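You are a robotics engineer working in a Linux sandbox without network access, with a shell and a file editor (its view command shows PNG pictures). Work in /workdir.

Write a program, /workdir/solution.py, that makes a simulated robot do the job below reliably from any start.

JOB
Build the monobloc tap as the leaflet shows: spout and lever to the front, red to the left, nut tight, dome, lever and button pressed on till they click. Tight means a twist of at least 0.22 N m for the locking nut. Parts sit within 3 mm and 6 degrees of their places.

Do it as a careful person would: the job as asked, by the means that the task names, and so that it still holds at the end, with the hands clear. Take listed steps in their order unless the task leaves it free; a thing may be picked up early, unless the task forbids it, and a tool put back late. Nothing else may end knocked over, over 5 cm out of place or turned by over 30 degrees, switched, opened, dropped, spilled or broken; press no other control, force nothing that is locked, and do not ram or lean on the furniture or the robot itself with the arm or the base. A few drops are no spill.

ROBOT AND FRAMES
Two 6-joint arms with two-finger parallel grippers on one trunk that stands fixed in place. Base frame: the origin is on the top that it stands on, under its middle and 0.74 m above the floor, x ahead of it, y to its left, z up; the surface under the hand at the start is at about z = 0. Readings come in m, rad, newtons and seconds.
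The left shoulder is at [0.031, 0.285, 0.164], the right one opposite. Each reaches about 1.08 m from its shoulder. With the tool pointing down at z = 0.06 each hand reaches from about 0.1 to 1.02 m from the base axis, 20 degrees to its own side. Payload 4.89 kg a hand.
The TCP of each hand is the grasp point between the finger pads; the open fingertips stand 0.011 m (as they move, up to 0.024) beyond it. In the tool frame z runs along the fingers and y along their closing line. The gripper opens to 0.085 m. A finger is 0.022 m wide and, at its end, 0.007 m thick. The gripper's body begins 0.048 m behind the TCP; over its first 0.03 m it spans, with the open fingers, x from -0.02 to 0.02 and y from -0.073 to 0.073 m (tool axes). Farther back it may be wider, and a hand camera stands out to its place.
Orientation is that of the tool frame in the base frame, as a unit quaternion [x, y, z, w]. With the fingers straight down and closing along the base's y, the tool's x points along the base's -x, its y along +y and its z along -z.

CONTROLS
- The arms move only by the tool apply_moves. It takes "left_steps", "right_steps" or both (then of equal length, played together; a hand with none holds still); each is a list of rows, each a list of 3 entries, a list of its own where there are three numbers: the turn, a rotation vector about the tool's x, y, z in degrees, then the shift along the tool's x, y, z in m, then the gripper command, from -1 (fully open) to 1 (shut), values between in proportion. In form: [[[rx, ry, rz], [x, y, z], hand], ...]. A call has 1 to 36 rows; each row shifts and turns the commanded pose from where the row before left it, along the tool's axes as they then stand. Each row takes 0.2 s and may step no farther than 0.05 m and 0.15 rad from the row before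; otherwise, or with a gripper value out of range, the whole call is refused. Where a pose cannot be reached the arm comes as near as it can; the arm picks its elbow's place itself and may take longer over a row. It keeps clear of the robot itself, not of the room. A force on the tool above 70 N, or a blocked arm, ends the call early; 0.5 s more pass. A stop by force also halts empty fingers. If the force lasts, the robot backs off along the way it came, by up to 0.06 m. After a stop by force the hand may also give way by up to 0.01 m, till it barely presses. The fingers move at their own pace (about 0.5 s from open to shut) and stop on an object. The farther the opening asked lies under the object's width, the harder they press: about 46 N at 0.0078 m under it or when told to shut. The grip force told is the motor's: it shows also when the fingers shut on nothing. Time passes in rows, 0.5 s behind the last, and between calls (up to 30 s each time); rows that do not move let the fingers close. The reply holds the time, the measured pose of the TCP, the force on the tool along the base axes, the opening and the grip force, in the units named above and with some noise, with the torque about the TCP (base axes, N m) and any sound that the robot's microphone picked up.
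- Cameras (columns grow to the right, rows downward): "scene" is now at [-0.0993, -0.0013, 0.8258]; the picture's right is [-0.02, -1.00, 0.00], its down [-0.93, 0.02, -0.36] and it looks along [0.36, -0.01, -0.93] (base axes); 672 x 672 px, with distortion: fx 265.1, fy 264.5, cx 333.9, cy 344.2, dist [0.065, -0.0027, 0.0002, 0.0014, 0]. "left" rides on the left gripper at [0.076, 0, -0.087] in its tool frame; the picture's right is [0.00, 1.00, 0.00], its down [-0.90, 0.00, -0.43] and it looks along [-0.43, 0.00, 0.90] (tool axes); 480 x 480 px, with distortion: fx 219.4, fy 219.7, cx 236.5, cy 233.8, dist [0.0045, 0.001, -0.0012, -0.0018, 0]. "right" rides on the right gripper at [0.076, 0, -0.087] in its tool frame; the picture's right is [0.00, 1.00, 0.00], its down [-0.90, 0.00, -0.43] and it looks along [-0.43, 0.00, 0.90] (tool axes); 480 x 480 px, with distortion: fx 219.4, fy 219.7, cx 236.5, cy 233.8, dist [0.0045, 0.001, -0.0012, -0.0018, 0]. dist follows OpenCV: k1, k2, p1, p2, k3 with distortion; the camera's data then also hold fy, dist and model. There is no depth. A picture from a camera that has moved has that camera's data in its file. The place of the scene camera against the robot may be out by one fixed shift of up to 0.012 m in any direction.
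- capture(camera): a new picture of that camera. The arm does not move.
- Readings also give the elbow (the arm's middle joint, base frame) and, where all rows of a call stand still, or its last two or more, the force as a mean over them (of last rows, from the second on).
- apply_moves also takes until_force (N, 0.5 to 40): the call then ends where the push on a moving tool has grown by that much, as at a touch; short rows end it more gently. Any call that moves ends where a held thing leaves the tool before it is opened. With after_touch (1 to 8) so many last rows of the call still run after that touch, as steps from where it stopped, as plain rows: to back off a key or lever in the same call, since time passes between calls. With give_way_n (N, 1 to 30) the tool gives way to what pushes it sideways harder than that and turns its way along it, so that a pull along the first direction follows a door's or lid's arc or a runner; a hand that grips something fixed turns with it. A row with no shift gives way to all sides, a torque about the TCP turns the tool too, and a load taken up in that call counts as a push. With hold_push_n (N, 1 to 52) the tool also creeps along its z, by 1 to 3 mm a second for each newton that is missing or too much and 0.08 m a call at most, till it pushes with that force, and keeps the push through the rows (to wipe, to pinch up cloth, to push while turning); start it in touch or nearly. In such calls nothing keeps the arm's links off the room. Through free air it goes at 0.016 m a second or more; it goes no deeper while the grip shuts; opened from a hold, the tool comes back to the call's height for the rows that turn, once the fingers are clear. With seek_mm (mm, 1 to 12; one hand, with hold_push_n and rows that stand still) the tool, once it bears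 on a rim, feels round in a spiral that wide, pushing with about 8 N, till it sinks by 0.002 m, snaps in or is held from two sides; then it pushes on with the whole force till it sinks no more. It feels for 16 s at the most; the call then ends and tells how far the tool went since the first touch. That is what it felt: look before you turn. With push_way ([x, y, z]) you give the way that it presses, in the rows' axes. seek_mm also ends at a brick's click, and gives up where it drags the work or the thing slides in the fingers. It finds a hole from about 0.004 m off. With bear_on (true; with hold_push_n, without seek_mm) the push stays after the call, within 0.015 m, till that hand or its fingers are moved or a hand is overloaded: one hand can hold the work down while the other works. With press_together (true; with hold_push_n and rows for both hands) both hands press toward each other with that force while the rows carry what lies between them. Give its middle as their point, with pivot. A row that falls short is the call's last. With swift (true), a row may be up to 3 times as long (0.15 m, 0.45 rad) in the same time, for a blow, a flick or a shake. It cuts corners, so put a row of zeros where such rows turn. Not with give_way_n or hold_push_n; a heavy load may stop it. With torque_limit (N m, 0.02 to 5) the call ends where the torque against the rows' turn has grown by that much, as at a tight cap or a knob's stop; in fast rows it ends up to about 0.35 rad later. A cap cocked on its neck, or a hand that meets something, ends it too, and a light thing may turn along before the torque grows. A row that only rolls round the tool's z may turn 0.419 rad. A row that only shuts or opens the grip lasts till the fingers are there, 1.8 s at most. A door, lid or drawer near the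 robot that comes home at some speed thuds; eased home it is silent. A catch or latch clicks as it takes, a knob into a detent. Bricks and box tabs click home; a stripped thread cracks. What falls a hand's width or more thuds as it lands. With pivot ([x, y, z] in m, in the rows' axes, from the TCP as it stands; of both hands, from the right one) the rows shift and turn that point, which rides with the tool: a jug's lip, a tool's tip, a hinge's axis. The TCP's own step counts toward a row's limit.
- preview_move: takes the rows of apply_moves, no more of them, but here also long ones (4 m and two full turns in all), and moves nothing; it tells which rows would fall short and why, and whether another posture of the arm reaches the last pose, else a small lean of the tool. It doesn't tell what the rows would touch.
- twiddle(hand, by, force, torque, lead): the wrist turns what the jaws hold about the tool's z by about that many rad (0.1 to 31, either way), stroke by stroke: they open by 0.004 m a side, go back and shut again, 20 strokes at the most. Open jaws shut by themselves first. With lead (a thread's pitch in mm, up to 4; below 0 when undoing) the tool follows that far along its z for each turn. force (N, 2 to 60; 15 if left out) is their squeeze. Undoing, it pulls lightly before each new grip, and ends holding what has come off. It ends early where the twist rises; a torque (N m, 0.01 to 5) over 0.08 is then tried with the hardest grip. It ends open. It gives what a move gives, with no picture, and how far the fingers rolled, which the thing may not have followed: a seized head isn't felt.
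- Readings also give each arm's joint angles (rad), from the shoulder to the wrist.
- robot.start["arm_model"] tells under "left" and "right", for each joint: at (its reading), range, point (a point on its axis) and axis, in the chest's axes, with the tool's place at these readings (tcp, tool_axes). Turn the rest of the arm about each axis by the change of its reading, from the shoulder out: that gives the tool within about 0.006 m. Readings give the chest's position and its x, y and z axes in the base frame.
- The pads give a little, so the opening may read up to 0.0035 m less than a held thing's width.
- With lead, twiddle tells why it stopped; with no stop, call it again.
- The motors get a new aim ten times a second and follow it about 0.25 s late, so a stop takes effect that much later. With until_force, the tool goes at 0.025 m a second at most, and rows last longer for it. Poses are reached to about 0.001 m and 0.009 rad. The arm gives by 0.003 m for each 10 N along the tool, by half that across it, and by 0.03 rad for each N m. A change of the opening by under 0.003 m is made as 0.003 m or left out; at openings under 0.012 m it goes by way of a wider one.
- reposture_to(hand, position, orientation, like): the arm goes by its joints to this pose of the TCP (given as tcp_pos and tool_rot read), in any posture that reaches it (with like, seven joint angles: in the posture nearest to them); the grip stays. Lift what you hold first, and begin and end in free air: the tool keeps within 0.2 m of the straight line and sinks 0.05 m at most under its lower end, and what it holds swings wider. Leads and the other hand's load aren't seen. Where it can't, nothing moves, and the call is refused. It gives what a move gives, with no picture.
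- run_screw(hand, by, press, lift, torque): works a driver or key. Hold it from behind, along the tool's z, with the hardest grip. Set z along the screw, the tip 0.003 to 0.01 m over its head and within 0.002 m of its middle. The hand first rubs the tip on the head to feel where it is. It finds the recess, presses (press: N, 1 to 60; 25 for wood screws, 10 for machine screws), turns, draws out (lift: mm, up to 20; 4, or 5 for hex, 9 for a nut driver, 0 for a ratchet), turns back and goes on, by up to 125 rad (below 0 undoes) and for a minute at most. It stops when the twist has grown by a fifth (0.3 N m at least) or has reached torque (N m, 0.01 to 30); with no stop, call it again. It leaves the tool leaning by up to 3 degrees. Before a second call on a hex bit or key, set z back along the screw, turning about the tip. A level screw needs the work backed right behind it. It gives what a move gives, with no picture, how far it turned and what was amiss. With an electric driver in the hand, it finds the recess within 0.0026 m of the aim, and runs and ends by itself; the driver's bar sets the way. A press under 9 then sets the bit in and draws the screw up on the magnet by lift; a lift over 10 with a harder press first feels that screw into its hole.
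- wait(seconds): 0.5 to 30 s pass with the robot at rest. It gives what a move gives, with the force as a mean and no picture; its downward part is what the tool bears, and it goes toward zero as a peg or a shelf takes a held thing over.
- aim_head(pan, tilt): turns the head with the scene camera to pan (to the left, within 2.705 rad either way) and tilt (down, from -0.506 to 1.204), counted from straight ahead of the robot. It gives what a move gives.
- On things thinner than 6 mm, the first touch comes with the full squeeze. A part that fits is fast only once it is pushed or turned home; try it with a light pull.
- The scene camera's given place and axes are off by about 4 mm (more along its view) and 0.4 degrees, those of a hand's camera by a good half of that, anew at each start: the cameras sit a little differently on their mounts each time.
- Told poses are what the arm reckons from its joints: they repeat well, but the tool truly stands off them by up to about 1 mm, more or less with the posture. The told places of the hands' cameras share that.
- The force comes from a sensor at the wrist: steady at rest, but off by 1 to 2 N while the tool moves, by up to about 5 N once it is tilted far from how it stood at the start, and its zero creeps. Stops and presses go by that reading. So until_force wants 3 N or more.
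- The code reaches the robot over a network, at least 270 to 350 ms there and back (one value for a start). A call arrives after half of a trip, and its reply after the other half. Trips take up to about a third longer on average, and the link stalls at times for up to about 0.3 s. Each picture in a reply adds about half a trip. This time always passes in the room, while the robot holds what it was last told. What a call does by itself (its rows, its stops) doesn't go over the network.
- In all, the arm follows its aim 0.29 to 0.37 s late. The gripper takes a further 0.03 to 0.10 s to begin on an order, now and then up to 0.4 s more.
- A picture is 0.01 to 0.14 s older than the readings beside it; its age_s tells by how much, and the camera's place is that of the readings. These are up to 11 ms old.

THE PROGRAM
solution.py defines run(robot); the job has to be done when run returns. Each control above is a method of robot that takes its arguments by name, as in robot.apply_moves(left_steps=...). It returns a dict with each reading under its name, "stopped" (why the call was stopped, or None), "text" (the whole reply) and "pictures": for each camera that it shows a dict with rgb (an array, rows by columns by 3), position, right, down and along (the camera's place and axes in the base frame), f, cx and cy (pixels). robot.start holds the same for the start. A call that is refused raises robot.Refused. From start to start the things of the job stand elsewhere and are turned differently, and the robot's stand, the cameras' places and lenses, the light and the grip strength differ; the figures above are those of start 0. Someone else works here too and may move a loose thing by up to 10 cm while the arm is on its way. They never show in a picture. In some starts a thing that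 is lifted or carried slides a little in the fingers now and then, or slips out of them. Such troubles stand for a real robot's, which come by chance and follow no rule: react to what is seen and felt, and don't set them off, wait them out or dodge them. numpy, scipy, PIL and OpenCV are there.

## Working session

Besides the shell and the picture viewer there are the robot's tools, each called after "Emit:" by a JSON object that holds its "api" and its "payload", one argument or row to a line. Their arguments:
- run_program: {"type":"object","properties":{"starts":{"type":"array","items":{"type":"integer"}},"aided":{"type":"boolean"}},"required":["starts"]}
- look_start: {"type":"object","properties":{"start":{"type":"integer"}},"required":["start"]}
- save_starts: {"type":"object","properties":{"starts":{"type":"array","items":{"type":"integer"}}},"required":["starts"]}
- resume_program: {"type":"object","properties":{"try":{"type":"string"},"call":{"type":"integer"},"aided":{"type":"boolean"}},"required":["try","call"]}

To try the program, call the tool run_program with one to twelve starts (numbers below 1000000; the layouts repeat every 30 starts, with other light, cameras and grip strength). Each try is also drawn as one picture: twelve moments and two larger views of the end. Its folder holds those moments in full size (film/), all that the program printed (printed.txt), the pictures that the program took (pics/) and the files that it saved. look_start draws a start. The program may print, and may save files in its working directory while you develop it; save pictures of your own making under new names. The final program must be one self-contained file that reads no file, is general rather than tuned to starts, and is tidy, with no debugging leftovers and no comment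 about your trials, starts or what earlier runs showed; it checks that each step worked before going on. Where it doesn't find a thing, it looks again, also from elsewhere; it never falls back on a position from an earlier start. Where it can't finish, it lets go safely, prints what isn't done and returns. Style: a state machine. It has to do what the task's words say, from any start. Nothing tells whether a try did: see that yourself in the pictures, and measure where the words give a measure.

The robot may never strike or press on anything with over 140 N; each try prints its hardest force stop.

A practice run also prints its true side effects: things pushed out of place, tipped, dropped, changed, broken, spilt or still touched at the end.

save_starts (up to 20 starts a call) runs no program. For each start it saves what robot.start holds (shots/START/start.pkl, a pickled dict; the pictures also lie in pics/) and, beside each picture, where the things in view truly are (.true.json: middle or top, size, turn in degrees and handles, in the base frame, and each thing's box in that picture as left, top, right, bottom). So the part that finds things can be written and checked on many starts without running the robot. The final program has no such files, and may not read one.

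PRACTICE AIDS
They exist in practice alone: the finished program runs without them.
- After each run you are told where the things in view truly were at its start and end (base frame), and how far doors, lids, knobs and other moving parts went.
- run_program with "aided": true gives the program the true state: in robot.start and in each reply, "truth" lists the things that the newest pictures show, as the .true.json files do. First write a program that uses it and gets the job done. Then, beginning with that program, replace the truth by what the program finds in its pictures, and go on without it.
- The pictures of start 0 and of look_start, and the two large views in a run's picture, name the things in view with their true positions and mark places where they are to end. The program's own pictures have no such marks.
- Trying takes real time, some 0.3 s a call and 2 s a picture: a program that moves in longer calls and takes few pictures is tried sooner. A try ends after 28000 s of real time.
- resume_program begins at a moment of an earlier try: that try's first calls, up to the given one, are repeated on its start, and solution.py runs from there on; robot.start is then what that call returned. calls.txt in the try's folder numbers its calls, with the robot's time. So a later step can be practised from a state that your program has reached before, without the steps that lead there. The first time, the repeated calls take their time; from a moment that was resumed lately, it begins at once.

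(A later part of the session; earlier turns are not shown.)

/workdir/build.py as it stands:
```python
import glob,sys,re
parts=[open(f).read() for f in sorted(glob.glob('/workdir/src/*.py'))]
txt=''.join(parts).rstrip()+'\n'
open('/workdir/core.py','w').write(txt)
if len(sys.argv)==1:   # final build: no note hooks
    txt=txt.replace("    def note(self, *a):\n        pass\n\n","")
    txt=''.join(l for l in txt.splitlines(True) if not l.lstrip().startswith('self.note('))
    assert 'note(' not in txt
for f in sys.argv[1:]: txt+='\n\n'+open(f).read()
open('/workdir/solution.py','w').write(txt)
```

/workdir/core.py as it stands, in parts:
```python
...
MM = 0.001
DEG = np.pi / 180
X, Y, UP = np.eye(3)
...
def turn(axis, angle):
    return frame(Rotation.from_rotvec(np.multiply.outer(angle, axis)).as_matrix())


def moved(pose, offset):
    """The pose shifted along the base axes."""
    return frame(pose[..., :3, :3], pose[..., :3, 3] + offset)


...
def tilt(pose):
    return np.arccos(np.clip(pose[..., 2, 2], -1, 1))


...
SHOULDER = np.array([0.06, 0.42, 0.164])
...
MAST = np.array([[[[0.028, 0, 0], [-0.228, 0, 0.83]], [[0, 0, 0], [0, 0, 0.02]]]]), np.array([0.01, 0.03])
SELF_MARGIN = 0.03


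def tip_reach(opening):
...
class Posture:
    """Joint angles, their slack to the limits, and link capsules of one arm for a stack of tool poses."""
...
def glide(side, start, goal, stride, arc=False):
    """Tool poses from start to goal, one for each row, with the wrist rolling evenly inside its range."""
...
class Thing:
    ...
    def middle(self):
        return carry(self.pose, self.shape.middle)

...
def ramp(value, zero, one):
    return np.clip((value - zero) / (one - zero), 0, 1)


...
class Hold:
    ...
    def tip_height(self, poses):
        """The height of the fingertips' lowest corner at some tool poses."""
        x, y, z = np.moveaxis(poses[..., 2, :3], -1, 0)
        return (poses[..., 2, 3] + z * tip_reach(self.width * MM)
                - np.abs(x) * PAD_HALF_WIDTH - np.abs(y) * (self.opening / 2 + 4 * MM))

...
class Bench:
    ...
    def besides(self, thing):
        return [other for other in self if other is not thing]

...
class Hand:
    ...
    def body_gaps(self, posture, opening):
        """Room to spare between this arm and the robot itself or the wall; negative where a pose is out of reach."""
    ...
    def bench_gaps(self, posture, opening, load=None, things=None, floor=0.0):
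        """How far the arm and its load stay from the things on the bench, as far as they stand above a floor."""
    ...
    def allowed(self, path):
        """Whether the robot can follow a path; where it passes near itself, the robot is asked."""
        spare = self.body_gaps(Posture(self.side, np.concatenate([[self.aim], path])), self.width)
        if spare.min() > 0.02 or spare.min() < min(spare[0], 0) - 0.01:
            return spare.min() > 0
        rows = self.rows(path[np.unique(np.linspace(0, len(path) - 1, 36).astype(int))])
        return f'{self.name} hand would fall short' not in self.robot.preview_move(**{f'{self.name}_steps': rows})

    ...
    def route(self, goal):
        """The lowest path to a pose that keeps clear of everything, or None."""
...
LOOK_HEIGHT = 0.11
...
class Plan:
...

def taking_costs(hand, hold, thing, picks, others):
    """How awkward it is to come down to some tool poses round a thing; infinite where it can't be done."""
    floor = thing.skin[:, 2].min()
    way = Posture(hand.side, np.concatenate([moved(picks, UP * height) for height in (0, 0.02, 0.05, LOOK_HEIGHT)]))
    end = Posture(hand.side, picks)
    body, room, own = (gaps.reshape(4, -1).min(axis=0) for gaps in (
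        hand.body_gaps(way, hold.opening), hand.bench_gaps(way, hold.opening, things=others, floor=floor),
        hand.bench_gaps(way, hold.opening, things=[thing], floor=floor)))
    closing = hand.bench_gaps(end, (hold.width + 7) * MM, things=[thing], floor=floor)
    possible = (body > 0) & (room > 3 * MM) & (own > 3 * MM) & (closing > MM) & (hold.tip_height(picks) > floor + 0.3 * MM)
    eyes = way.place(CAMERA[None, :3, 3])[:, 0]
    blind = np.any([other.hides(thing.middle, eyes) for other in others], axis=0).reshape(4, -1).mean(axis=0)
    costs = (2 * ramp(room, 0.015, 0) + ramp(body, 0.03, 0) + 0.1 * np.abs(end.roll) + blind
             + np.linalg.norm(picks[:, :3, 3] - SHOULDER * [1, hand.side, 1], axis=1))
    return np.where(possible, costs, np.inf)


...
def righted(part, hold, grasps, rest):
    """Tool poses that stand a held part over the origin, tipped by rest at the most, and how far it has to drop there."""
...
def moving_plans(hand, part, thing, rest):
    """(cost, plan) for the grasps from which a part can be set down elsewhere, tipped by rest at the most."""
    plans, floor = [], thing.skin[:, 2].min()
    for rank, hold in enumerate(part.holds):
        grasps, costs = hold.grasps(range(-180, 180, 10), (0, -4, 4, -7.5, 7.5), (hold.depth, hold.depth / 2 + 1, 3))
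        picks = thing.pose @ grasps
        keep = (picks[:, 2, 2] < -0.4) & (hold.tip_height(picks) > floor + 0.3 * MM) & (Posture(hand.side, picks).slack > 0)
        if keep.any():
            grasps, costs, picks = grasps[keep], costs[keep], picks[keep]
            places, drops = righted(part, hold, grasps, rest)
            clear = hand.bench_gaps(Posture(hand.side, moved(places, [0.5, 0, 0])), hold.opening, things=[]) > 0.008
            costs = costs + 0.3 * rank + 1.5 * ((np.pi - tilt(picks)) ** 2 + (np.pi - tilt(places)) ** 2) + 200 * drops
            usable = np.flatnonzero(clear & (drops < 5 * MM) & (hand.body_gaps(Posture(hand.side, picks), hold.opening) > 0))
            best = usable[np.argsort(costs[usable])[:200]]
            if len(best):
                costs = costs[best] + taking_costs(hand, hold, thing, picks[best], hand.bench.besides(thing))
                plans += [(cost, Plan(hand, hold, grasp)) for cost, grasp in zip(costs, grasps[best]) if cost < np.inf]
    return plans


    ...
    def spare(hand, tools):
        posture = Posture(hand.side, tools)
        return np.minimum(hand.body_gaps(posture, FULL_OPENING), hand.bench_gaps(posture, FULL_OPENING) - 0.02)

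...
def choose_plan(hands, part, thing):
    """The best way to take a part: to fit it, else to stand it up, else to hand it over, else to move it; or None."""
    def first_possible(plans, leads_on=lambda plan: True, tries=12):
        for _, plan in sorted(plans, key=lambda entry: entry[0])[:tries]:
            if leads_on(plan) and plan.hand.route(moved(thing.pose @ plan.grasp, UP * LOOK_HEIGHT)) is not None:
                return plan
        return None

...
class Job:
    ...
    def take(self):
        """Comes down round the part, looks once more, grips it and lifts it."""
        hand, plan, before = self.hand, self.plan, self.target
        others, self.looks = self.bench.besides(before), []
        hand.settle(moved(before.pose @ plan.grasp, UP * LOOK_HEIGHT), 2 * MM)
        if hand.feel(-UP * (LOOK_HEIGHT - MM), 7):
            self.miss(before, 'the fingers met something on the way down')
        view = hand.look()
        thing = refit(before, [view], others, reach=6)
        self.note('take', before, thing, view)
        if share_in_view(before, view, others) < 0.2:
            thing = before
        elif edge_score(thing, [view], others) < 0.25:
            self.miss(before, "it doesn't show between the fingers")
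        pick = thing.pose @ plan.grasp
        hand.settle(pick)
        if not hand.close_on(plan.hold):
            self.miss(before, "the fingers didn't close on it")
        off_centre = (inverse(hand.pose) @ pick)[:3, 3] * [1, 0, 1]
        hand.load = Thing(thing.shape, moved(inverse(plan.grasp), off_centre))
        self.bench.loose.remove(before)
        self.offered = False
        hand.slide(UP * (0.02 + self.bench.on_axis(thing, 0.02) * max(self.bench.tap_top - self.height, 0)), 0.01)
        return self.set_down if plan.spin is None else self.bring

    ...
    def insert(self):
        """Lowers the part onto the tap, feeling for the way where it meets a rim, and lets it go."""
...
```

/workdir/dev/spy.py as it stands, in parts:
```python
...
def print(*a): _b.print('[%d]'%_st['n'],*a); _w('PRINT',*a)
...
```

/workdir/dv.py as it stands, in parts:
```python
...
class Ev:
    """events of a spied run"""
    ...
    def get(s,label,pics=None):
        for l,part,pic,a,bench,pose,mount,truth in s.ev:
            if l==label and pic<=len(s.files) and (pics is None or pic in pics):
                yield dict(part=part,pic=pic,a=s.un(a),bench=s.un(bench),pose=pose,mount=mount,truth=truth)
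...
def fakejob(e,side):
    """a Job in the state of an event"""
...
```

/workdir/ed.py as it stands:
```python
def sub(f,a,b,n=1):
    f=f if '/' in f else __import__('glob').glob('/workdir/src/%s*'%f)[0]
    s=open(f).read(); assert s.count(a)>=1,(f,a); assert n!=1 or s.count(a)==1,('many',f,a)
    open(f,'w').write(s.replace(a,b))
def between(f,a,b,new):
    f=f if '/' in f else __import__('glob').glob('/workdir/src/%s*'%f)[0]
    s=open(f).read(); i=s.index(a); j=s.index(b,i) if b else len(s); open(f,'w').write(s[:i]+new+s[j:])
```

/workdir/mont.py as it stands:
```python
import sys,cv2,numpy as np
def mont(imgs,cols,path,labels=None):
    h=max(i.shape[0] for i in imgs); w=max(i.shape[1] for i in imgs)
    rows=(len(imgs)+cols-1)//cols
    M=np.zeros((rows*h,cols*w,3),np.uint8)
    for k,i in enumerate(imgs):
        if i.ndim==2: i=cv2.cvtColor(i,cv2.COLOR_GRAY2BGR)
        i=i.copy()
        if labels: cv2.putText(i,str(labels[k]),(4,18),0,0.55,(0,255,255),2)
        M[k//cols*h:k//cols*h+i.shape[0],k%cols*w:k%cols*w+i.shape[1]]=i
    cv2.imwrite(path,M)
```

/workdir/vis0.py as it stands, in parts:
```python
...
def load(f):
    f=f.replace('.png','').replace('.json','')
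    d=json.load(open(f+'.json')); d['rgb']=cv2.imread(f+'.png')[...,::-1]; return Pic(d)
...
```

```bash
cd /workdir; sed 's/hand \(.*\) wrist/h \1 w/' runs/032_start0/log.txt | awk '$1==0.155 && $2>=30' | cut -c1-150; cat dev/tplan.py; ls shots | wc -l; python3 - <<'E'
import json,glob
import numpy as np
rows=[]
for s in range(30):
    seen={}
    for f in glob.glob('/workdir/shots/%d/pics/*.true.json'%s):
        d=json.load(open(f)); d=d if isinstance(d,list) else d.get('things',d)
        for t in d:
            c=t.get('centre') or t.get('middle'); 
            if c and any(k in t['name'] for k in('ring','spout','cartridge','nut','dome','lever','button')) and 'rest' not in t['name']: seen[(t['name'],round(c[0],2),round(c[1],2))]=c
    for (n,_,_),c in seen.items(): rows.append((np.hypot(c[0]-.06,abs(c[1])-.42),s,n,np.round(c,3)))
for r in sorted(rows,key=lambda r:r[0])[:25]: print('%.3f'%r[0],*r[1:])
E
```

```text
0.155 30 -120 0 body -20/-21 slack -0.01 h 10 12 11 45 402 52 w 127 23 34 29 [ 0.12 -0.5   2.81  1.98  1.98 -0.85] SHORT 16 row 11, 12, 13, 14, 15, 16
0.155 30 -120 180 body -20/-21 slack -0.01 h 10 38 29 45 412 76 w 127 23 34 29 [ 0.12 -0.5   2.81  1.98  1.98  2.29] SHORT 23 row 18, 19, 20, 21, 22, 
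0.155 30 -135 0 body -25/-25 slack 0.01 h 15 11 5 47 397 59 w 132 34 45 40 [ 0.   -0.46  2.79  1.94  1.93 -0.71] SHORT 14 row 9, 10, 11, 12, 13, 14 (r
0.155 30 -135 180 body -15/-15 slack 0.01 h 15 42 34 47 411 78 w 132 34 45 40 [ 0.   -0.46  2.79  1.94  1.93  2.43] SHORT 25 row 20, 21, 22, 23, 24, 2
0.155 30 -150 0 body -32/-32 slack 0.03 h 20 11 -2 47 392 67 w 135 41 52 47 [-0.14 -0.45  2.77  1.89  1.88 -0.59] SHORT 12 row 6, 7, 8, 9, 10, 11, 12 
0.155 30 -150 180 body -10/-16 slack 0.03 h 20 46 30 48 411 81 w 135 41 52 47 [-0.14 -0.45  2.77  1.89  1.88  2.55] SHORT 27 row 20, 21, 22, 23, 24, 2
0.155 30 -165 0 body -41/-41 slack 0.04 h 20 11 -11 31 387 76 w 135 44 56 50 [-0.28 -0.45  2.76  1.85  1.83 -0.48] SHORT 11 row 5, 6, 7, 8, 9, 10, 11 
0.155 30 -165 180 body -10/-19 slack 0.04 h 20 46 23 47 411 83 w 135 44 56 50 [-0.28 -0.45  2.76  1.85  1.83  2.66] SHORT 29 row 21, 22, 23, 24, 25, 2
0.155 30 -180 0 body -53/-53 slack 0.04 h 15 11 -23 14 382 85 w 132 43 55 49 [-0.44 -0.48  2.76  1.8   1.79 -0.39] SHORT 11 row 5, 10, 11 (row 5: the 
0.155 30 -180 180 body -16/-27 slack 0.04 h 15 41 14 35 410 85 w 132 43 55 49 [-0.44 -0.48  2.76  1.8   1.79  2.75] SHORT 31 row 20, 21, 22, 23, 24, 2
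0.155 35 -120 0 body -19/-19 slack 0.03 h 11 23 21 58 397 49 w 134 41 50 44 [ 0.2  -0.35  2.77  1.98  2.01 -0.74] SHORT 16 row 13, 14, 15, 16 (row 13:
0.155 35 -120 180 body -19/-19 slack 0.03 h 11 38 43 58 411 74 w 134 41 50 44 [ 0.2  -0.35  2.77  1.98  2.01  2.4 ] SHORT 23 row 20, 21, 22, 23 (row 2
0.155 35 -135 0 body -14/-14 slack 0.06 h 16 24 17 60 393 57 w 140 53 62 55 [ 0.07 -0.32  2.74  1.93  1.96 -0.62] SHORT 14 row 11, 12, 13, 14 (row 11:
0.155 35 -135 180 body -14/-14 slack 0.06 h 16 42 46 60 411 77 w 140 53 62 55 [ 0.07 -0.32  2.74  1.93  1.96  2.52] SHORT 25 row 22, 23, 24, 25 (row 2
0.155 35 -150 0 body -19/-19 slack 0.08 h 21 24 11 54 389 67 w 143 61 69 62 [-0.08 -0.31  2.72  1.89  1.9  -0.51] SHORT 13 row 10, 11, 12, 13 (row 10:
0.155 35 -150 180 body -9/-9 slack 0.08 h 21 46 44 61 411 80 w 143 61 69 62 [-0.08 -0.31  2.72  1.89  1.9   2.63] SHORT 27 row 24, 25, 26, 27 (row 24:
0.155 35 -165 0 body -27/-27 slack 0.08 h 20 24 3 40 385 77 w 143 63 72 65 [-0.24 -0.32  2.72  1.85  1.85 -0.42] SHORT 12 row 6, 7 (row 6: the arm wou
0.155 35 -165 180 body -10/-13 slack 0.08 h 20 46 37 60 410 82 w 143 63 72 65 [-0.24 -0.32  2.72  1.85  1.85  2.72] SHORT 29 row 22, 23, 24, 25, 26, 2
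0.155 35 -180 0 body -38/-38 slack 0.08 h 15 23 -8 23 382 85 w 140 61 71 64 [-0.4  -0.34  2.72  1.81  1.8  -0.34] SHORT 11 row 5 (row 5: the arm would
0.155 35 -180 180 body -15/-22 slack 0.08 h 15 42 28 48 410 85 w 140 61 71 64 [-0.4  -0.34  2.72  1.81  1.8   2.81] SHORT 31 row 22, 23, 24, 25, 26, 2
0.155 45 -120 0 body -18/-18 slack 0.11 h 12 39 42 82 385 47 w 146 79 84 75 [ 0.32 -0.12  2.69  1.93  2.06 -0.56] SHORT 17 row 14, 15, 16, 17 (row 14:
0.155 45 -120 180 body -18/-18 slack 0.11 h 12 39 67 82 410 72 w 146 79 84 75 [ 0.32 -0.12  2.69  1.93  2.06  2.58] SHORT 24 row 21, 22, 23, 24 (row 2
0.155 45 -135 0 body -13/-13 slack 0.15 h 17 43 41 83 383 58 w 153 92 97 87 [ 0.16 -0.1   2.65  1.87  2.   -0.47] SHORT 15 row 12, 13, 14, 15 (row 12:
0.155 45 -135 180 body -13/-13 slack 0.15 h 17 43 71 85 410 75 w 153 92 97 87 [ 0.16 -0.1   2.65  1.87  2.    2.67] SHORT 26 row 23, 24, 25, 26 (row 2
0.155 45 -150 0 body -8/-8 slack 0.17 h 22 47 38 72 380 69 w 157 99 104 94 [ 0.   -0.09  2.63  1.83  1.93 -0.39] SHORT 14 row 11, 12, 13, 14 (row 11: 
0.155 45 -150 180 body -8/-8 slack 0.17 h 22 47 69 86 410 78 w 157 99 104 94 [ 0.   -0.09  2.63  1.83  1.93  2.75] SHORT 28 row 25, 26, 27, 28 (row 25
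0.155 45 -165 0 body -8/-8 slack 0.17 h 22 47 31 60 378 79 w 157 101 107 96 [-0.17 -0.09  2.63  1.8   1.87 -0.31] SHORT 13 row 11, 12, 13 (row 11: the
0.155 45 -165 180 body -8/-8 slack 0.12 h 22 47 64 84 409 81 w 157 101 107 96 [-0.17 -0.09  2.63  1.8   1.87  2.83] SHORT 29 row 27, 28, 29 (row 27: t
0.155 45 -180 0 body -13/-17 slack 0.16 h 17 42 21 45 377 84 w 153 98 104 93 [-0.35 -0.11  2.64  1.78  1.81 -0.25] SHORT 13 row 7 (row 7: the arm woul
0.155 45 -180 180 body -13/-17 slack 0.06 h 17 42 55 72 409 84 w 153 98 104 93 [-0.35 -0.11  2.64  1.78  1.81  2.89] SHORT 31 row 24, 25 (row 24: the 
import sys; sys.path.insert(0,'/workdir')
from dv import *
class R:
    def __init__(s,st): s.start=st
    def preview_move(s,**k): return {}
D=pickle.load(open('set2.pkl','rb'))
for run,d in D.items():
    st=pickle.load(open('shots/%s/start.pkl'%run.split('start')[1],'rb'))
    job=Job(R(st)); O=objs(d)
    job.bench.fixtures=[o for k,o in O if o.shape in(BLOCK,LEAFLET,CARTON,REST)]
    job.bench.loose=[o for k,o in O if o.shape not in(BLOCK,LEAFLET,CARTON,REST)]
    for h in job.hands:
        h.tap=d['block']; h.rest=h.aim=h.pose=moved(HAND_DOWN,[0.36,h.side*0.56,0.36])
    s=run[9:]
    while job.todo:
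        t=job.target; t0=time.time()
        if t:
            p=choose_plan(job.hands,job.part,t)
            s+=' | %s %s'%(job.part.name.split()[-1][:4],'NONE' if p is None else '%s%s %.0f/%.0f'%(p.hand.name[0],'' if p.spin is not None else ' MOVE',heading(t.pose@p.grasp@HAND_DOWN)/DEG,180-tilt(t.pose@p.grasp)/DEG))+(' %.1fs'%(time.time()-t0) if time.time()-t0>1 else '')
            job.bench.loose.remove(t)
        job.bench.built.append(Thing(job.part.shape,moved(d['block'],UP*job.part.seat))); job.todo.pop(0)
    print(s)
40
0.123 0 red and blue button [ 0.174 -0.374  0.005]
0.139 23 red and blue button [ 0.151 -0.315  0.005]
0.144 17 bearing ring [0.182 0.344 0.004]
0.152 18 red and blue button [ 0.211 -0.438  0.005]
0.160 21 red and blue button [ 0.194 -0.332  0.005]
0.161 26 red and blue button [ 0.2   -0.34   0.005]
0.162 27 bearing ring [0.135 0.276 0.004]
0.168 25 red and blue button [ 0.172 -0.295  0.005]
0.170 13 bearing ring [0.179 0.299 0.004]
0.175 19 bearing ring [0.228 0.37  0.004]
0.185 21 chrome dome [0.229 0.344 0.018]
0.187 14 tap cartridge [0.113 0.241 0.033]
0.188 29 red and blue button [ 0.243 -0.376  0.005]
0.196 2 red and blue button [ 0.198 -0.281  0.005]
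0.199 21 chrome base ring [0.121 0.231 0.005]
0.199 24 red and blue button [ 0.25  -0.362  0.005]
0.199 15 red and blue button [ 0.252 -0.366  0.005]
0.201 11 bearing ring [0.225 0.305 0.004]
0.203 13 red and blue button [ 0.238 -0.323  0.005]
0.204 1 bearing ring [0.167 0.246 0.004]
0.206 19 red and blue button [ 0.171 -0.246  0.005]
0.208 25 locking nut [0.182 0.251 0.013]
0.210 11 red and blue button [ 0.256 -0.346  0.005]
0.210 27 red and blue button [ 0.268 -0.448  0.005]
0.211 10 bearing ring [0.243 0.525 0.004]
```

```bash
cd /workdir && python3 - <<'E'
from ed import *
sub('20',"SELF_MARGIN = 0.03\n","SELF_MARGIN = 0.03\nDOUBT = 0.01  # how much nearer to itself than that the robot may be able to come\n")
sub('50',"min(spare[0], 0) - 0.01:","min(spare[0], 0) - DOUBT:")
sub('55',"""    possible = (body > 0) & (room > 3 * MM) & (own > 3 * MM) & (closing > MM) & (hold.tip_height(picks) > floor + 0.3 * MM)
""","""    possible = (body > -DOUBT) & (room > 3 * MM) & (own > 3 * MM) & (closing > MM)
""")
sub('55',"""    costs = (2 * ramp(room, 0.015, 0) + ramp(body, 0.03, 0) + 0.1 * np.abs(end.roll) + blind
             + np.linalg.norm(picks[:, :3, 3] - SHOULDER * [1, hand.side, 1], axis=1))
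    return np.where(possible, costs, np.inf)
""","""    costs = (2 * ramp(room, 0.015, 0) + cramp(body) + 0.1 * np.abs(end.roll) + blind
             + np.linalg.norm(picks[:, :3, 3] - SHOULDER * [1, hand.side, 1], axis=1))
    return np.where(possible & (hold.tip_height(picks) > floor + 0.3 * MM), costs, np.inf)
""")
sub('55',"def taking_costs(",'''def cramp(body_gaps):
    """The cost of coming near the robot itself."""
    return ramp(body_gaps, 0.03, 0) + 2 * ramp(body_gaps, 0, -DOUBT)


def taking_costs(''')
between('55',"        grasps, costs = hold.grasps(range(-180, 180, 10)","            if len(best):",'''        grasps, costs = hold.grasps(range(-180, 180, 5), (0, -4, 4, -7.5, 7.5), (hold.depth, hold.depth / 2 + 1, 3))
        picks = thing.pose @ grasps
        keep = (picks[:, 2, 2] < -0.4) & (hold.tip_height(picks) > floor + 0.3 * MM) & (Posture(hand.side, picks).slack > 0)
        if keep.any():
            grasps, costs, picks = grasps[keep], costs[keep], picks[keep]
            places, drops = righted(part, hold, grasps, rest)
            clear = hand.bench_gaps(Posture(hand.side, moved(places, [0.5, 0, 0])), hold.opening, things=[]) > 0.008
            costs = costs + 0.3 * rank + 1.5 * ((np.pi - tilt(picks)) ** 2 + (np.pi - tilt(places)) ** 2) + 200 * drops
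            usable = np.flatnonzero(clear & (drops < 5 * MM))
            body = hand.body_gaps(Posture(hand.side, picks[usable]), hold.opening) if len(usable) else np.zeros(0)
            best = usable[body > -DOUBT][np.argsort((costs[usable] + cramp(body))[body > -DOUBT])[:400]]
''')
sub('55',"""            if leads_on(plan) and plan.hand.route(moved(thing.pose @ plan.grasp, UP * LOOK_HEIGHT)) is not None:
                return plan
""","""            pick = thing.pose @ plan.grasp
            path = plan.hand.route(moved(pick, UP * LOOK_HEIGHT)) if leads_on(plan) else None
            if path is not None and plan.hand.allowed(np.concatenate([path, [pick]])):
                return plan
""")
E
python3 build.py dev/spy.py; cat > dev/tnear2.py <<'E'
import sys; sys.path.insert(0,'/workdir')
from dv import *
E_=Ev('031_start120'); e=[x for x in E_.get('scan',[57])][0]
rng=np.random.default_rng(0)
for k in range(10):
    job=fakejob(e,'r'); th=job.target; part=job.part
    for h in job.hands: h.aim=h.pose=h.rest
    th.pose=moved(turn(UP,rng.uniform(0,6.3)),[.174+rng.normal(0,.002),-.374+rng.normal(0,.002),0])
    t0=time.time(); p=choose_plan(job.hands,part,th)
    if p is None: print(th.middle,'NONE'); continue
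    P=th.pose@p.grasp; z=P[:3,2]
    way=Posture(-1,np.array([moved(P,UP*h) for h in (0,.02,.05,.11)]))
    print(th.middle.round(4),'lean %.0f toward %.0f body %.1f room %.1f'%(180-tilt(P)/DEG,np.arctan2(z[1],z[0])/DEG,p.hand.body_gaps(way,.032).min()/MM,p.hand.bench_gaps(way,.032,things=job.bench.besides(th)).min()/MM),'n',len(moving_plans(p.hand,part,th,0)),'%.1fs'%(time.time()-t0))
E
./py dev/tnear2.py
```

```text
[ 0.1737 -0.3727  0.0045] lean 30 toward -145 body 1.9 room 7.0 n 25 6.2s
[ 0.1729 -0.3733  0.0045] lean 35 toward -144 body -4.1 room 4.4 n 26 15.9s
[ 0.1759 -0.3754  0.0045] lean 35 toward -141 body -0.3 room 4.3 n 32 5.9s
[ 0.1728 -0.3739  0.0045] lean 35 toward -142 body -3.8 room 4.3 n 25 12.1s
[ 0.1736 -0.3765  0.0045] lean 35 toward -141 body -2.8 room 4.4 n 33 12.2s
[ 0.1729 -0.3746  0.0045] lean 35 toward -147 body -0.5 room 5.2 n 27 19.5s
[ 0.1761 -0.3743  0.0045] lean 30 toward -147 body 3.6 room 7.6 n 33 9.5s
[ 0.1727 -0.3733  0.0045] lean 35 toward -150 body 0.9 room 5.4 n 27 17.5s
[ 0.1742 -0.3755  0.0045] lean 35 toward -138 body -2.5 room 4.1 n 33 13.5s
[ 0.1731 -0.3736  0.0045] lean 35 toward -141 body -2.7 room 4.1 n 28 14.1s
```

```bash
cd /workdir; ./py -m cProfile -s cumtime dev/tnear2.py 2>&1 | grep -v "^$" | sed -n 11,45p | cut -c1-150
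```

```text
         18453597 function calls (18438717 primitive calls) in 134.720 seconds
   Ordered by: cumulative time
   ncalls  tottime  percall  cumtime  percall filename:lineno(function)
    386/1    0.005    0.000  134.722  134.722 {built-in method builtins.exec}
        1    0.002    0.002  134.722  134.722 tnear2.py:1(<module>)
       10    0.001    0.000  130.257   13.026 core.py:1447(choose_plan)
       20    0.002    0.000  119.711    5.986 core.py:1449(first_possible)
     6574   80.065    0.012   92.664    0.014 core.py:1147(bench_gaps)
       64    0.138    0.002   63.502    0.992 core.py:1220(route)
       64    0.001    0.000   56.174    0.878 core.py:1464(<lambda>)
       64    0.344    0.005   56.172    0.878 core.py:1361(set_down_pose)
     1992    0.010    0.000   39.670    0.020 {built-in method builtins.all}
     7816    0.039    0.000   39.660    0.005 core.py:1229(<genexpr>)
     2404    0.204    0.000   23.477    0.010 core.py:1132(body_gaps)
    12020   10.631    0.001   21.332    0.002 core.py:86(capsule_gaps)
   238832   15.251    0.000   15.251    0.000 {method 'reduce' of 'numpy.ufunc' objects}
       30    0.058    0.002   13.489    0.450 core.py:1389(moving_plans)
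    10192    0.330    0.000   13.262    0.001 core.py:355(glide)
    41568    4.276    0.000   11.134    0.000 core.py:306(__init__)
       10    0.000    0.000    9.709    0.971 core.py:1457(moving)
      104    0.013    0.000    8.424    0.081 core.py:1312(taking_costs)
     1964    0.038    0.000    8.317    0.004 core.py:1167(allowed)
    19874    0.052    0.000    7.814    0.000 fromnumeric.py:69(_wrapreduction)
    20384    0.792    0.000    7.772    0.000 core.py:360(at)
    55615    1.264    0.000    6.906    0.000 _linalg.py:2623(norm)
   244038    0.088    0.000    5.182    0.000 einsumfunc.py:1057(einsum)
   244038    5.094    0.000    5.094    0.000 {built-in method numpy._core._multiarray_umath.c_einsum}
   105205    1.295    0.000    4.253    0.000 numeric.py:1556(cross)
       84    0.015    0.000    4.060    0.048 core.py:1329(fitting_plans)
     6608    0.017    0.000    3.919    0.001 fromnumeric.py:3168(amax)
     6608    0.009    0.000    3.877    0.001 fromnumeric.py:3306(amin)
   232552    0.357    0.000    3.276    0.000 core.py:27(dot)
  948/756    0.001    0.000    3.226    0.004 {built-in method builtins.any}
      128    0.001    0.000    3.225    0.025 core.py:1384(<genexpr>)
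   315882    0.705    0.000    2.658    0.000 numeric.py:1482(moveaxis)
```

```bash
cd /workdir && cat > dev/tnear3.py <<'E'
import sys; sys.path.insert(0,'/workdir')
from dv import *
E_=Ev('031_start120'); e=[x for x in E_.get('scan',[57])][0]
job=fakejob(e,'r'); th=job.target; part=job.part
for h in job.hands: h.aim=h.pose=h.rest
h=job.hands[1]
th.pose=moved(turn(UP,1.0),[.173,-.3746,0])
for c,p in sorted(moving_plans(h,part,th,0),key=lambda x:x[0])[:16]:
    P=th.pose@p.grasp; z=P[:3,2]; G=moved(P,UP*.11)
    way=Posture(-1,np.array([moved(P,UP*k) for k in (0,.02,.05,.11)]))
    s=''
    for start in (h.rest,h.ready):
      for arc in (0,1):
        path=Posture(-1,glide(-1,start,G,.015,arc)); s+=' | body %.0f bench %.0f'%(h.body_gaps(path,h.width).min()/MM,h.bench_gaps(path,h.width).min()/MM)
    print('%.2f lean %.0f toward %.0f roll %.1f'%(c,180-tilt(P)/DEG,np.arctan2(z[1],z[0])/DEG,way.roll[0]),(h.body_gaps(way,.032)/MM).round(),(h.body_gaps(way,.085)/MM).round()[-1],s,h.route(G) is not None)
E
./py dev/tnear3.py
```

```text
4.63 lean 30 toward -153 roll 2.6 [ 4.  4.  5. -1.] -11.0  | body -12 bench 83 | body -13 bench 83 | body -11 bench 83 | body -13 bench 83 False
4.67 lean 30 toward -138 roll 2.5 [-1. -1.  1.  1.] -12.0  | body -12 bench 76 | body -12 bench 76 | body -12 bench 76 | body -12 bench 76 False
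5.04 lean 30 toward -138 roll 2.5 [-4. -4. -2. -2.] -16.0  | body -16 bench 79 | body -16 bench 79 | body -16 bench 79 | body -16 bench 79 False
5.08 lean 30 toward -153 roll 2.6 [ 1.  1.  2. -4.] -15.0  | body -16 bench 86 | body -16 bench 86 | body -15 bench 85 | body -17 bench 86 False
5.08 lean 30 toward -138 roll 2.5 [-4. -4. -2. -3.] -16.0  | body -16 bench 79 | body -16 bench 79 | body -16 bench 79 | body -16 bench 79 False
5.14 lean 30 toward -153 roll 2.6 [ 1.  1.  1. -4.] -15.0  | body -16 bench 86 | body -17 bench 86 | body -15 bench 85 | body -17 bench 86 False
5.15 lean 35 toward -138 roll -0.6 [-3. -3. -1.  6.] -7.0  | body -7 bench 78 | body -7 bench 78 | body -7 bench 78 | body -7 bench 78 True
5.20 lean 35 toward -138 roll -0.6 [-3. -3. -1.  5.] -7.0  | body -7 bench 78 | body -7 bench 78 | body -7 bench 78 | body -7 bench 78 True
5.23 lean 30 toward -168 roll 2.7 [ 2.  2.  4. -5.] -15.0  | body -17 bench 79 | body -17 bench 79 | body -15 bench 79 | body -18 bench 79 False
5.26 lean 35 toward -153 roll 2.7 [1. 1. 4. 2.] -9.0  | body -10 bench 85 | body -11 bench 85 | body -9 bench 84 | body -11 bench 85 False
5.26 lean 35 toward -153 roll 2.7 [2. 2. 4. 2.] -9.0  | body -10 bench 85 | body -11 bench 85 | body -9 bench 84 | body -11 bench 85 False
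5.33 lean 30 toward -138 roll 2.4 [-5. -5. -3. -3.] -17.0  | body -17 bench 78 | body -17 bench 78 | body -17 bench 78 | body -17 bench 78 False
5.37 lean 35 toward -153 roll 2.7 [1. 1. 2. 2.] -10.0  | body -11 bench 84 | body -11 bench 84 | body -10 bench 83 | body -12 bench 84 False
5.43 lean 30 toward -153 roll 2.6 [-0. -0.  1. -5.] -15.0  | body -16 bench 85 | body -17 bench 85 | body -15 bench 84 | body -17 bench 85 False
5.68 lean 30 toward -168 roll 2.7 [-1. -1.  1. -8.] -19.0  | body -20 bench 82 | body -21 bench 82 | body -19 bench 82 | body -22 bench 82 False
5.72 lean 30 toward -168 roll 2.7 [-1. -1.  1. -9.] -19.0  | body -20 bench 82 | body -21 bench 82 | body -19 bench 82 | body -22 bench 82 False
```

```bash
cd /workdir && python3 - <<'E'
from ed import *
sub('50',"spare = self.body_gaps(Posture(self.side, np.concatenate([[self.aim], path])), self.width)","spare = self.body_gaps(Posture(self.side, np.concatenate([[self.aim], path])), self.opening)")
sub('55',"""            pick = thing.pose @ plan.grasp
            path =""","""            pick, plan.hand.opening = thing.pose @ plan.grasp, plan.hold.opening
            path =""")
E
grep -n "\.opening = \|\.opening, " src/*.py; python3 build.py dev/spy.py; ./py dev/tnear2.py
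```

```text
src/50_hand.py:26:        self.opening, self.load_width = FULL_OPENING, 0.0
src/50_hand.py:119:        self.opening = min(opening, FULL_OPENING)
src/50_hand.py:172:            self.opening = FULL_OPENING
src/55_plan.py:35:        hand.body_gaps(way, hold.opening), hand.bench_gaps(way, hold.opening, things=others, floor=floor),
src/55_plan.py:36:        hand.bench_gaps(way, hold.opening, things=[thing], floor=floor)))
src/55_plan.py:57:        free = (hand.body_gaps(posture, hold.opening) > 0) & (hand.bench_gaps(posture, hold.opening, things=beside) > 0.008)
src/55_plan.py:92:            hand.bench_gaps(posture, hold.opening, load, others) > 0.008)
src/55_plan.py:116:            clear = hand.bench_gaps(Posture(hand.side, moved(places, [0.5, 0, 0])), hold.opening, things=[]) > 0.008
src/55_plan.py:133:        for opening, back in ((free.width * MM, 0), ((free.width + 7) * MM, 0), (free.opening, 0.02)):
src/55_plan.py:168:            pick, plan.hand.opening = thing.pose @ plan.grasp, plan.hold.opening
src/60_job.py:97:                self.use(hand).opening = FULL_OPENING
src/60_job.py:135:            clear = hand.bench_gaps(posture, SWIVEL_HOLD.opening, things=others)
src/60_job.py:142:        self.use(hand).opening = SWIVEL_HOLD.opening
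src/60_job.py:175:        hand.opening = hold.opening
src/60_job.py:288:        self.use(plan.hand).opening = plan.hold.opening
src/60_job.py:376:        taker.opening = plan.hold.opening
[ 0.1737 -0.3727  0.0045] lean 30 toward -145 body -1.4 room 9.6 n 25 2.4s
[ 0.1729 -0.3733  0.0045] lean 30 toward -144 body 0.9 room 7.1 n 26 2.4s
[ 0.1759 -0.3754  0.0045] lean 30 toward -141 body -0.9 room 9.1 n 32 2.3s
[ 0.1728 -0.3739  0.0045] lean 30 toward -142 body 0.6 room 7.0 n 25 2.3s
[ 0.1736 -0.3765  0.0045] lean 30 toward -141 body -0.6 room 7.1 n 33 2.3s
[ 0.1729 -0.3746  0.0045] lean 30 toward -147 body 0.2 room 8.0 n 27 2.3s
[ 0.1761 -0.3743  0.0045] lean 30 toward -132 body 0.2 room 5.5 n 33 2.3s
[ 0.1727 -0.3733  0.0045] lean 30 toward -135 body -1.4 room 6.2 n 27 2.4s
[ 0.1742 -0.3755  0.0045] lean 30 toward -138 body -0.4 room 6.5 n 33 2.4s
[ 0.1731 -0.3736  0.0045] lean 30 toward -141 body 0.6 room 6.7 n 28 2.3s
```

Emit:
{"api": "run_program", "payload": {
  "starts": [120,150,122,123,124,125,126,127,128,129],
  "aided": true
}}

```text
start 120: the program ran to its end; ended at 958 s after 373 calls; force stops 0; side effects: none; picture: runs/033_start120/film.png
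truly, at the start (base frame, m): chrome base ring middle [0.322, 0.32, 0.005], turned 58.0 degrees; bearing ring middle [0.137, 0.09, 0.004], turned 45.0 degrees; bearing ring middle [0.164, 0.187, 0.004], turned -154.0 degrees; swivel spout middle [0.33, -0.342, 0.056], turned -90.0 degrees; tap cartridge middle [0.208, -0.151, 0.033], turned 4.0 degrees; locking nut middle [0.337, 0.074, 0.013], turned -61.0 degrees; chrome dome middle [0.494, 0.193, 0.018], turned -175.0 degrees; tap lever middle [0.457, -0.457, 0.018], turned -66.0 degrees; leaflet middle [0.599, -0.102, 0.133], turned -82.0 degrees; mixer tap carton middle [0.655, -0.565, 0.035], turned -93.0 degrees; spout rest middle [0.329, -0.342, 0.031], turned -90.0 degrees
truly, at the end (base frame, m): chrome base ring middle [0.38, -0.135, 0.043], turned 3.0 degrees; bearing ring middle [0.38, -0.135, 0.052], turned 67.0 degrees; bearing ring middle [0.38, -0.135, 0.11], turned -171.0 degrees; swivel spout middle [0.303, -0.134, 0.102], turned -90.0 degrees; tap cartridge middle [0.38, -0.135, 0.133], turned -87.0 degrees; locking nut middle [0.38, -0.135, 0.134], turned -82.0 degrees; chrome dome middle [0.38, -0.135, 0.132], turned 157.0 degrees; tap lever middle [0.344, -0.135, 0.168], turned -90.0 degrees; red and blue button middle [0.38, -0.135, 0.181], turned -90.0 degrees; spout rest middle [0.329, -0.343, 0.031], turned -91.0 degrees; mixer tap carton middle [0.655, -0.565, 0.035], turned -93.0 degrees
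[35] base ring: it slipped out of the fingers
[47] base ring: it doesn't show between the fingers
[143] spout: it slipped out of the fingers
[340] button: it sits wrongly and is taken off again
[373] The tap is built.

start 150: the program ran to its end; ended at 708 s after 300 calls; force stops 0; side effects: none; picture: runs/033_start150/film.png
truly, at the start (base frame, m): chrome base ring middle [0.322, 0.32, 0.005], turned 58.0 degrees; bearing ring middle [0.137, 0.09, 0.004], turned 45.0 degrees; bearing ring middle [0.165, 0.187, 0.004], turned -154.0 degrees; swivel spout middle [0.33, -0.343, 0.056], turned -90.0 degrees; tap cartridge middle [0.208, -0.151, 0.033], turned 4.0 degrees; locking nut middle [0.338, 0.074, 0.013], turned -61.0 degrees; chrome dome middle [0.494, 0.193, 0.018], turned -175.0 degrees; tap lever middle [0.457, -0.457, 0.018], turned -66.0 degrees; leaflet middle [0.599, -0.102, 0.133], turned -82.0 degrees; spout rest middle [0.329, -0.343, 0.031], turned -90.0 degrees; mixer tap carton middle [0.655, -0.565, 0.035], turned -93.0 degrees
truly, at the end (base frame, m): chrome base ring middle [0.38, -0.135, 0.043], turned 1.0 degrees; bearing ring middle [0.38, -0.135, 0.11], turned 141.0 degrees; bearing ring middle [0.38, -0.135, 0.052], turned -136.0 degrees; swivel spout middle [0.303, -0.135, 0.102], turned -90.0 degrees; tap cartridge middle [0.38, -0.135, 0.133], turned -89.0 degrees; locking nut middle [0.38, -0.135, 0.134], turned -64.0 degrees; chrome dome middle [0.38, -0.135, 0.132], turned 162.0 degrees; tap lever middle [0.343, -0.135, 0.168], turned -90.0 degrees; red and blue button middle [0.38, -0.135, 0.181], turned -92.0 degrees; spout rest middle [0.329, -0.342, 0.031], turned -90.0 degrees;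 mixer tap carton middle [0.655, -0.565, 0.035], turned -93.0 degrees
[94] upper bearing ring: it doesn't show between the fingers
[268] button: it sits wrongly and is taken off again
[300] The tap is built.

start 122: the program ran to its end; ended at 806 s after 300 calls; force stops 0; side effects: none; picture: runs/033_start122/film.png
truly, at the start (base frame, m): chrome base ring middle [0.282, -0.044, 0.005], turned 94.0 degrees; bearing ring middle [0.1, 0.147, 0.004], turned -34.0 degrees; bearing ring middle [0.247, 0.205, 0.004], turned -96.0 degrees; swivel spout middle [0.363, -0.212, 0.056], turned -66.0 degrees; tap cartridge middle [0.533, 0.25, 0.033], turned -82.0 degrees; locking nut middle [0.332, 0.185, 0.013], turned -21.0 degrees; chrome dome middle [0.489, 0.338, 0.018], turned -46.0 degrees; tap lever middle [0.416, -0.411, 0.018], turned -44.0 degrees; red and blue button middle [0.199, -0.281, 0.005], turned -106.0 degrees; leaflet middle [0.629, -0.053, 0.133], turned -95.0 degrees; spout rest middle [0.363, -0.212, 0.031], turned -66.0 degrees
truly, at the end (base frame, m): chrome base ring middle [0.38, -0.035, 0.043], turned 114.0 degrees; swivel spout middle [0.303, -0.035, 0.102], turned -90.0 degrees; chrome dome middle [0.38, -0.035, 0.132], turned -83.0 degrees; tap lever middle [0.343, -0.035, 0.168], turned -89.0 degrees; red and blue button middle [0.38, -0.035, 0.181], turned -90.0 degrees; mixer tap carton middle [0.655, -0.465, 0.035], turned -93.0 degrees
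[190] lever: it slipped out of the fingers
[229] lever: it slipped out of the fingers
[300] The tap is built.

start 123: the program ran to its end; ended at 726 s after 320 calls; force stops 0; side effects: none; picture: runs/033_start123/film.png
truly, at the start (base frame, m): chrome base ring middle [0.362, 0.127, 0.005], turned -136.0 degrees; bearing ring middle [0.407, 0.277, 0.004], turned -154.0 degrees; bearing ring middle [0.189, -0.026, 0.004], turned -168.0 degrees; swivel spout middle [0.333, -0.191, 0.028], turned 27.0 degrees; tap cartridge middle [0.37, -0.018, 0.033], turned -164.0 degrees; locking nut middle [0.319, 0.269, 0.013], turned -72.0 degrees; chrome dome middle [0.297, 0.39, 0.018], turned 180.0 degrees; tap lever middle [0.395, -0.344, 0.018], turned -116.0 degrees; red and blue button middle [0.113, -0.168, 0.005], turned 2.0 degrees; leaflet middle [0.564, 0.015, 0.133], turned -90.0 degrees; mixer tap carton middle [0.555, -0.415, 0.035], turned -93.0 degrees; spout rest middle [0.313, -0.185, 0.031], turned -90.0 degrees
truly, at the end (base frame, m): chrome base ring middle [0.28, 0.015, 0.043], turned -172.0 degrees; bearing ring middle [0.28, 0.015, 0.052], turned -134.0 degrees; bearing ring middle [0.28, 0.015, 0.11], turned -132.0 degrees; swivel spout middle [0.203, 0.014, 0.102], turned -90.0 degrees; chrome dome middle [0.28, 0.015, 0.132], turned 138.0 degrees; tap lever middle [0.244, 0.015, 0.168], turned -90.0 degrees; red and blue button middle [0.28, 0.015, 0.181], turned -91.0 degrees; mixer tap carton middle [0.555, -0.415, 0.035], turned -93.0 degrees; switch grid carton middle [0.555, -0.805, 0.045], turned -85.0 degrees
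[139] locking nut: it slipped out of the fingers
[320] The tap is built.

start 124: the program ran to its end; ended at 611 s after 245 calls; force stops 0; side effects: none; picture: runs/033_start124/film.png
truly, at the start (base frame, m): chrome base ring middle [0.266, -0.038, 0.005], turned 51.0 degrees; bearing ring middle [0.164, 0.315, 0.004], turned 109.0 degrees; bearing ring middle [0.449, 0.251, 0.004], turned 47.0 degrees; swivel spout middle [0.375, -0.178, 0.056], turned -73.0 degrees; tap cartridge middle [0.255, 0.158, 0.033], turned -153.0 degrees; locking nut middle [0.396, 0.136, 0.013], turned 16.0 degrees; chrome dome middle [0.447, 0.37, 0.018], turned -132.0 degrees; tap lever middle [0.257, -0.321, 0.018], turned -106.0 degrees; red and blue button middle [0.397, -0.342, 0.005], turned 26.0 degrees; leaflet middle [0.664, -0.035, 0.133], turned -90.0 degrees; spout rest middle [0.375, -0.178, 0.031], turned -73.0 degrees; mixer tap carton middle [0.655, -0.465, 0.035], turned -93.0 degrees
truly, at the end (base frame, m): chrome base ring middle [0.38, -0.035, 0.043], turned 46.0 degrees; bearing ring middle [0.38, -0.034, 0.111], turned 60.0 degrees; bearing ring middle [0.38, -0.035, 0.052], turned 16.0 degrees; swivel spout middle [0.303, -0.035, 0.102], turned -90.0 degrees; tap cartridge middle [0.38, -0.034, 0.133], turned -90.0 degrees; locking nut middle [0.38, -0.035, 0.134], turned -4.0 degrees; chrome dome middle [0.38, -0.035, 0.132], turned 177.0 degrees; tap lever middle [0.344, -0.033, 0.168], turned -92.0 degrees; red and blue button middle [0.38, -0.034, 0.181], turned -91.0 degrees; mixer tap carton middle [0.655, -0.465, 0.035], turned -93.0 degrees
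[245] The tap is built.

start 125: the program ran to its end; ended at 567 s after 229 calls; force stops 0; side effects: none; picture: runs/033_start125/film.png
truly, at the start (base frame, m): chrome base ring middle [0.332, 0.186, 0.005], turned -4.0 degrees; bearing ring middle [0.52, 0.217, 0.004], turned -161.0 degrees; bearing ring middle [0.177, 0.057, 0.004], turned 174.0 degrees; swivel spout middle [0.4, -0.241, 0.028], turned -49.0 degrees; tap cartridge middle [0.153, 0.178, 0.033], turned 152.0 degrees; locking nut middle [0.407, 0.246, 0.013], turned -84.0 degrees; chrome dome middle [0.395, 0.349, 0.018], turned 47.0 degrees; tap lever middle [0.446, -0.409, 0.018], turned -64.0 degrees; red and blue button middle [0.512, -0.324, 0.005], turned 72.0 degrees; leaflet middle [0.664, -0.035, 0.133], turned -90.0 degrees; spout rest middle [0.395, -0.249, 0.031], turned -89.0 degrees
truly, at the end (base frame, m): chrome base ring middle [0.38, -0.035, 0.043], turned -21.0 degrees; bearing ring middle [0.38, -0.035, 0.052], turned 179.0 degrees; bearing ring middle [0.38, -0.035, 0.111], turned -176.0 degrees; swivel spout middle [0.303, -0.035, 0.102], turned -90.0 degrees; tap cartridge middle [0.38, -0.035, 0.133], turned -89.0 degrees; locking nut middle [0.38, -0.035, 0.134], turned -124.0 degrees; chrome dome middle [0.38, -0.035, 0.132], turned 0.0 degrees; tap lever middle [0.343, -0.035, 0.168], turned -90.0 degrees; red and blue button middle [0.38, -0.035, 0.181], turned -90.0 degrees; mixer tap carton middle [0.655, -0.465, 0.035], turned -93.0 degrees
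[229] The tap is built.

start 126: the program ran to its end; ended at 862 s after 332 calls; force stops 0; side effects: none; picture: runs/033_start126/film.png
truly, at the start (base frame, m): chrome base ring middle [0.487, -0.154, 0.005], turned 52.0 degrees; bearing ring middle [0.215, -0.198, 0.004], turned 57.0 degrees; bearing ring middle [0.307, 0.288, 0.004], turned -32.0 degrees; swivel spout middle [0.419, -0.341, 0.056], turned -88.0 degrees; tap cartridge middle [0.302, -0.179, 0.033], turned 68.0 degrees; locking nut middle [0.375, 0.086, 0.013], turned -124.0 degrees; chrome dome middle [0.57, 0.22, 0.018], turned -43.0 degrees; tap lever middle [0.488, -0.47, 0.018], turned -43.0 degrees; red and blue button middle [0.259, -0.33, 0.005], turned -74.0 degrees; leaflet middle [0.664, -0.177, 0.133], turned -90.0 degrees; mixer tap carton middle [0.655, -0.565, 0.035], turned -93.0 degrees; spout rest middle [0.419, -0.341, 0.031], turned -88.0 degrees
truly, at the end (base frame, m): chrome base ring middle [0.38, -0.135, 0.043], turned 54.0 degrees; bearing ring middle [0.38, -0.135, 0.052], turned 111.0 degrees; swivel spout middle [0.303, -0.135, 0.102], turned -90.0 degrees; chrome dome middle [0.38, -0.135, 0.132], turned 99.0 degrees; tap lever middle [0.344, -0.134, 0.168], turned -90.0 degrees; red and blue button middle [0.38, -0.135, 0.181], turned -92.0 degrees; spout rest middle [0.419, -0.341, 0.031], turned -88.0 degrees; mixer tap carton middle [0.655, -0.565, 0.035], turned -93.0 degrees
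[176] dome: it slipped out of the fingers
[300] button: it sits wrongly and is taken off again
[332] The tap is built.

start 127: the program ran to its end; ended at 602 s after 223 calls; force stops 0; side effects: none; picture: runs/033_start127/film.png
truly, at the start (base frame, m): chrome base ring middle [0.217, 0.024, 0.005], turned -8.0 degrees; bearing ring middle [0.482, -0.003, 0.004], turned -163.0 degrees; bearing ring middle [0.451, 0.271, 0.004], turned -17.0 degrees; swivel spout middle [0.366, -0.127, 0.056], turned -81.0 degrees; tap cartridge middle [0.238, 0.242, 0.033], turned -176.0 degrees; locking nut middle [0.365, 0.328, 0.013], turned -67.0 degrees; chrome dome middle [0.41, 0.448, 0.018], turned 121.0 degrees; tap lever middle [0.459, -0.347, 0.018], turned -111.0 degrees; red and blue button middle [0.28, -0.259, 0.005], turned -120.0 degrees; leaflet middle [0.654, 0.011, 0.133], turned -90.0 degrees; spout rest middle [0.366, -0.127, 0.031], turned -81.0 degrees
truly, at the end (base frame, m): chrome base ring middle [0.38, 0.015, 0.043], turned -1.0 degrees; bearing ring middle [0.38, 0.015, 0.052], turned -159.0 degrees; bearing ring middle [0.38, 0.015, 0.111], turned -53.0 degrees; swivel spout middle [0.303, 0.015, 0.102], turned -90.0 degrees; tap cartridge middle [0.38, 0.015, 0.133], turned -89.0 degrees; locking nut middle [0.38, 0.015, 0.134], turned -125.0 degrees; chrome dome middle [0.38, 0.015, 0.132], turned 46.0 degrees; tap lever middle [0.344, 0.016, 0.168], turned -90.0 degrees; red and blue button middle [0.38, 0.015, 0.181], turned -90.0 degrees
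[223] The tap is built.

start 128: the program ran to its end; ended at 723 s after 266 calls; force stops 0; side effects: none; picture: runs/033_start128/film.png
truly, at the start (base frame, m): chrome base ring middle [0.204, -0.081, 0.005], turned -179.0 degrees; bearing ring middle [0.251, 0.112, 0.004], turned 93.0 degrees; bearing ring middle [0.506, 0.131, 0.004], turned 99.0 degrees; swivel spout middle [0.433, -0.277, 0.056], turned -93.0 degrees; tap cartridge middle [0.429, 0.067, 0.033], turned -31.0 degrees; locking nut middle [0.447, 0.211, 0.013], turned -94.0 degrees; chrome dome middle [0.336, 0.342, 0.018], turned 165.0 degrees; tap lever middle [0.445, -0.435, 0.018], turned 12.0 degrees; red and blue button middle [0.244, -0.274, 0.005], turned 122.0 degrees; leaflet middle [0.665, -0.061, 0.133], turned -90.0 degrees; spout rest middle [0.433, -0.277, 0.031], turned -93.0 degrees
truly, at the end (base frame, m): chrome base ring middle [0.38, -0.085, 0.043], turned 172.0 degrees; bearing ring middle [0.38, -0.085, 0.052], turned 88.0 degrees; bearing ring middle [0.38, -0.085, 0.111], turned 75.0 degrees; swivel spout middle [0.303, -0.085, 0.102], turned -90.0 degrees; tap cartridge middle [0.38, -0.085, 0.133], turned -88.0 degrees; locking nut middle [0.38, -0.085, 0.134], turned -125.0 degrees; chrome dome middle [0.38, -0.085, 0.132], turned 122.0 degrees; tap lever middle [0.343, -0.085, 0.168], turned -90.0 degrees; red and blue button middle [0.38, -0.085, 0.181], turned -90.0 degrees; mixer tap carton middle [0.655, -0.515, 0.035], turned -93.0 degrees
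[266] The tap is built.

start 129: the program ran to its end; ended at 838 s after 335 calls; force stops 0; side effects: none; picture: runs/033_start129/film.png
truly, at the start (base frame, m): chrome base ring middle [0.255, 0.16, 0.005], turned 79.0 degrees; bearing ring middle [0.215, 0.027, 0.004], turned 95.0 degrees; bearing ring middle [0.232, 0.275, 0.004], turned -176.0 degrees; swivel spout middle [0.426, -0.184, 0.033], turned 141.0 degrees; tap cartridge middle [0.174, -0.063, 0.033], turned -22.0 degrees; locking nut middle [0.432, 0.173, 0.013], turned 56.0 degrees; chrome dome middle [0.556, 0.303, 0.018], turned 81.0 degrees; tap lever middle [0.319, -0.388, 0.018], turned -64.0 degrees; red and blue button middle [0.283, -0.293, 0.005], turned -174.0 degrees; leaflet middle [0.656, -0.043, 0.133], turned -90.0 degrees; spout rest middle [0.418, -0.217, 0.031], turned -85.0 degrees
truly, at the end (base frame, m): chrome base ring middle [0.38, -0.035, 0.043], turned 75.0 degrees; bearing ring middle [0.38, -0.035, 0.11], turned 83.0 degrees; bearing ring middle [0.38, -0.035, 0.052], turned 158.0 degrees; swivel spout middle [0.303, -0.035, 0.102], turned -90.0 degrees; tap cartridge middle [0.38, -0.035, 0.133], turned -89.0 degrees; locking nut middle [0.38, -0.035, 0.134], turned 37.0 degrees; chrome dome middle [0.38, -0.035, 0.132], turned 27.0 degrees; tap lever middle [0.344, -0.036, 0.168], turned -89.0 degrees; red and blue button middle [0.38, -0.035, 0.181], turned -91.0 degrees; mixer tap carton middle [0.655, -0.465, 0.035], turned -93.0 degrees
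[335] The tap is built.
```

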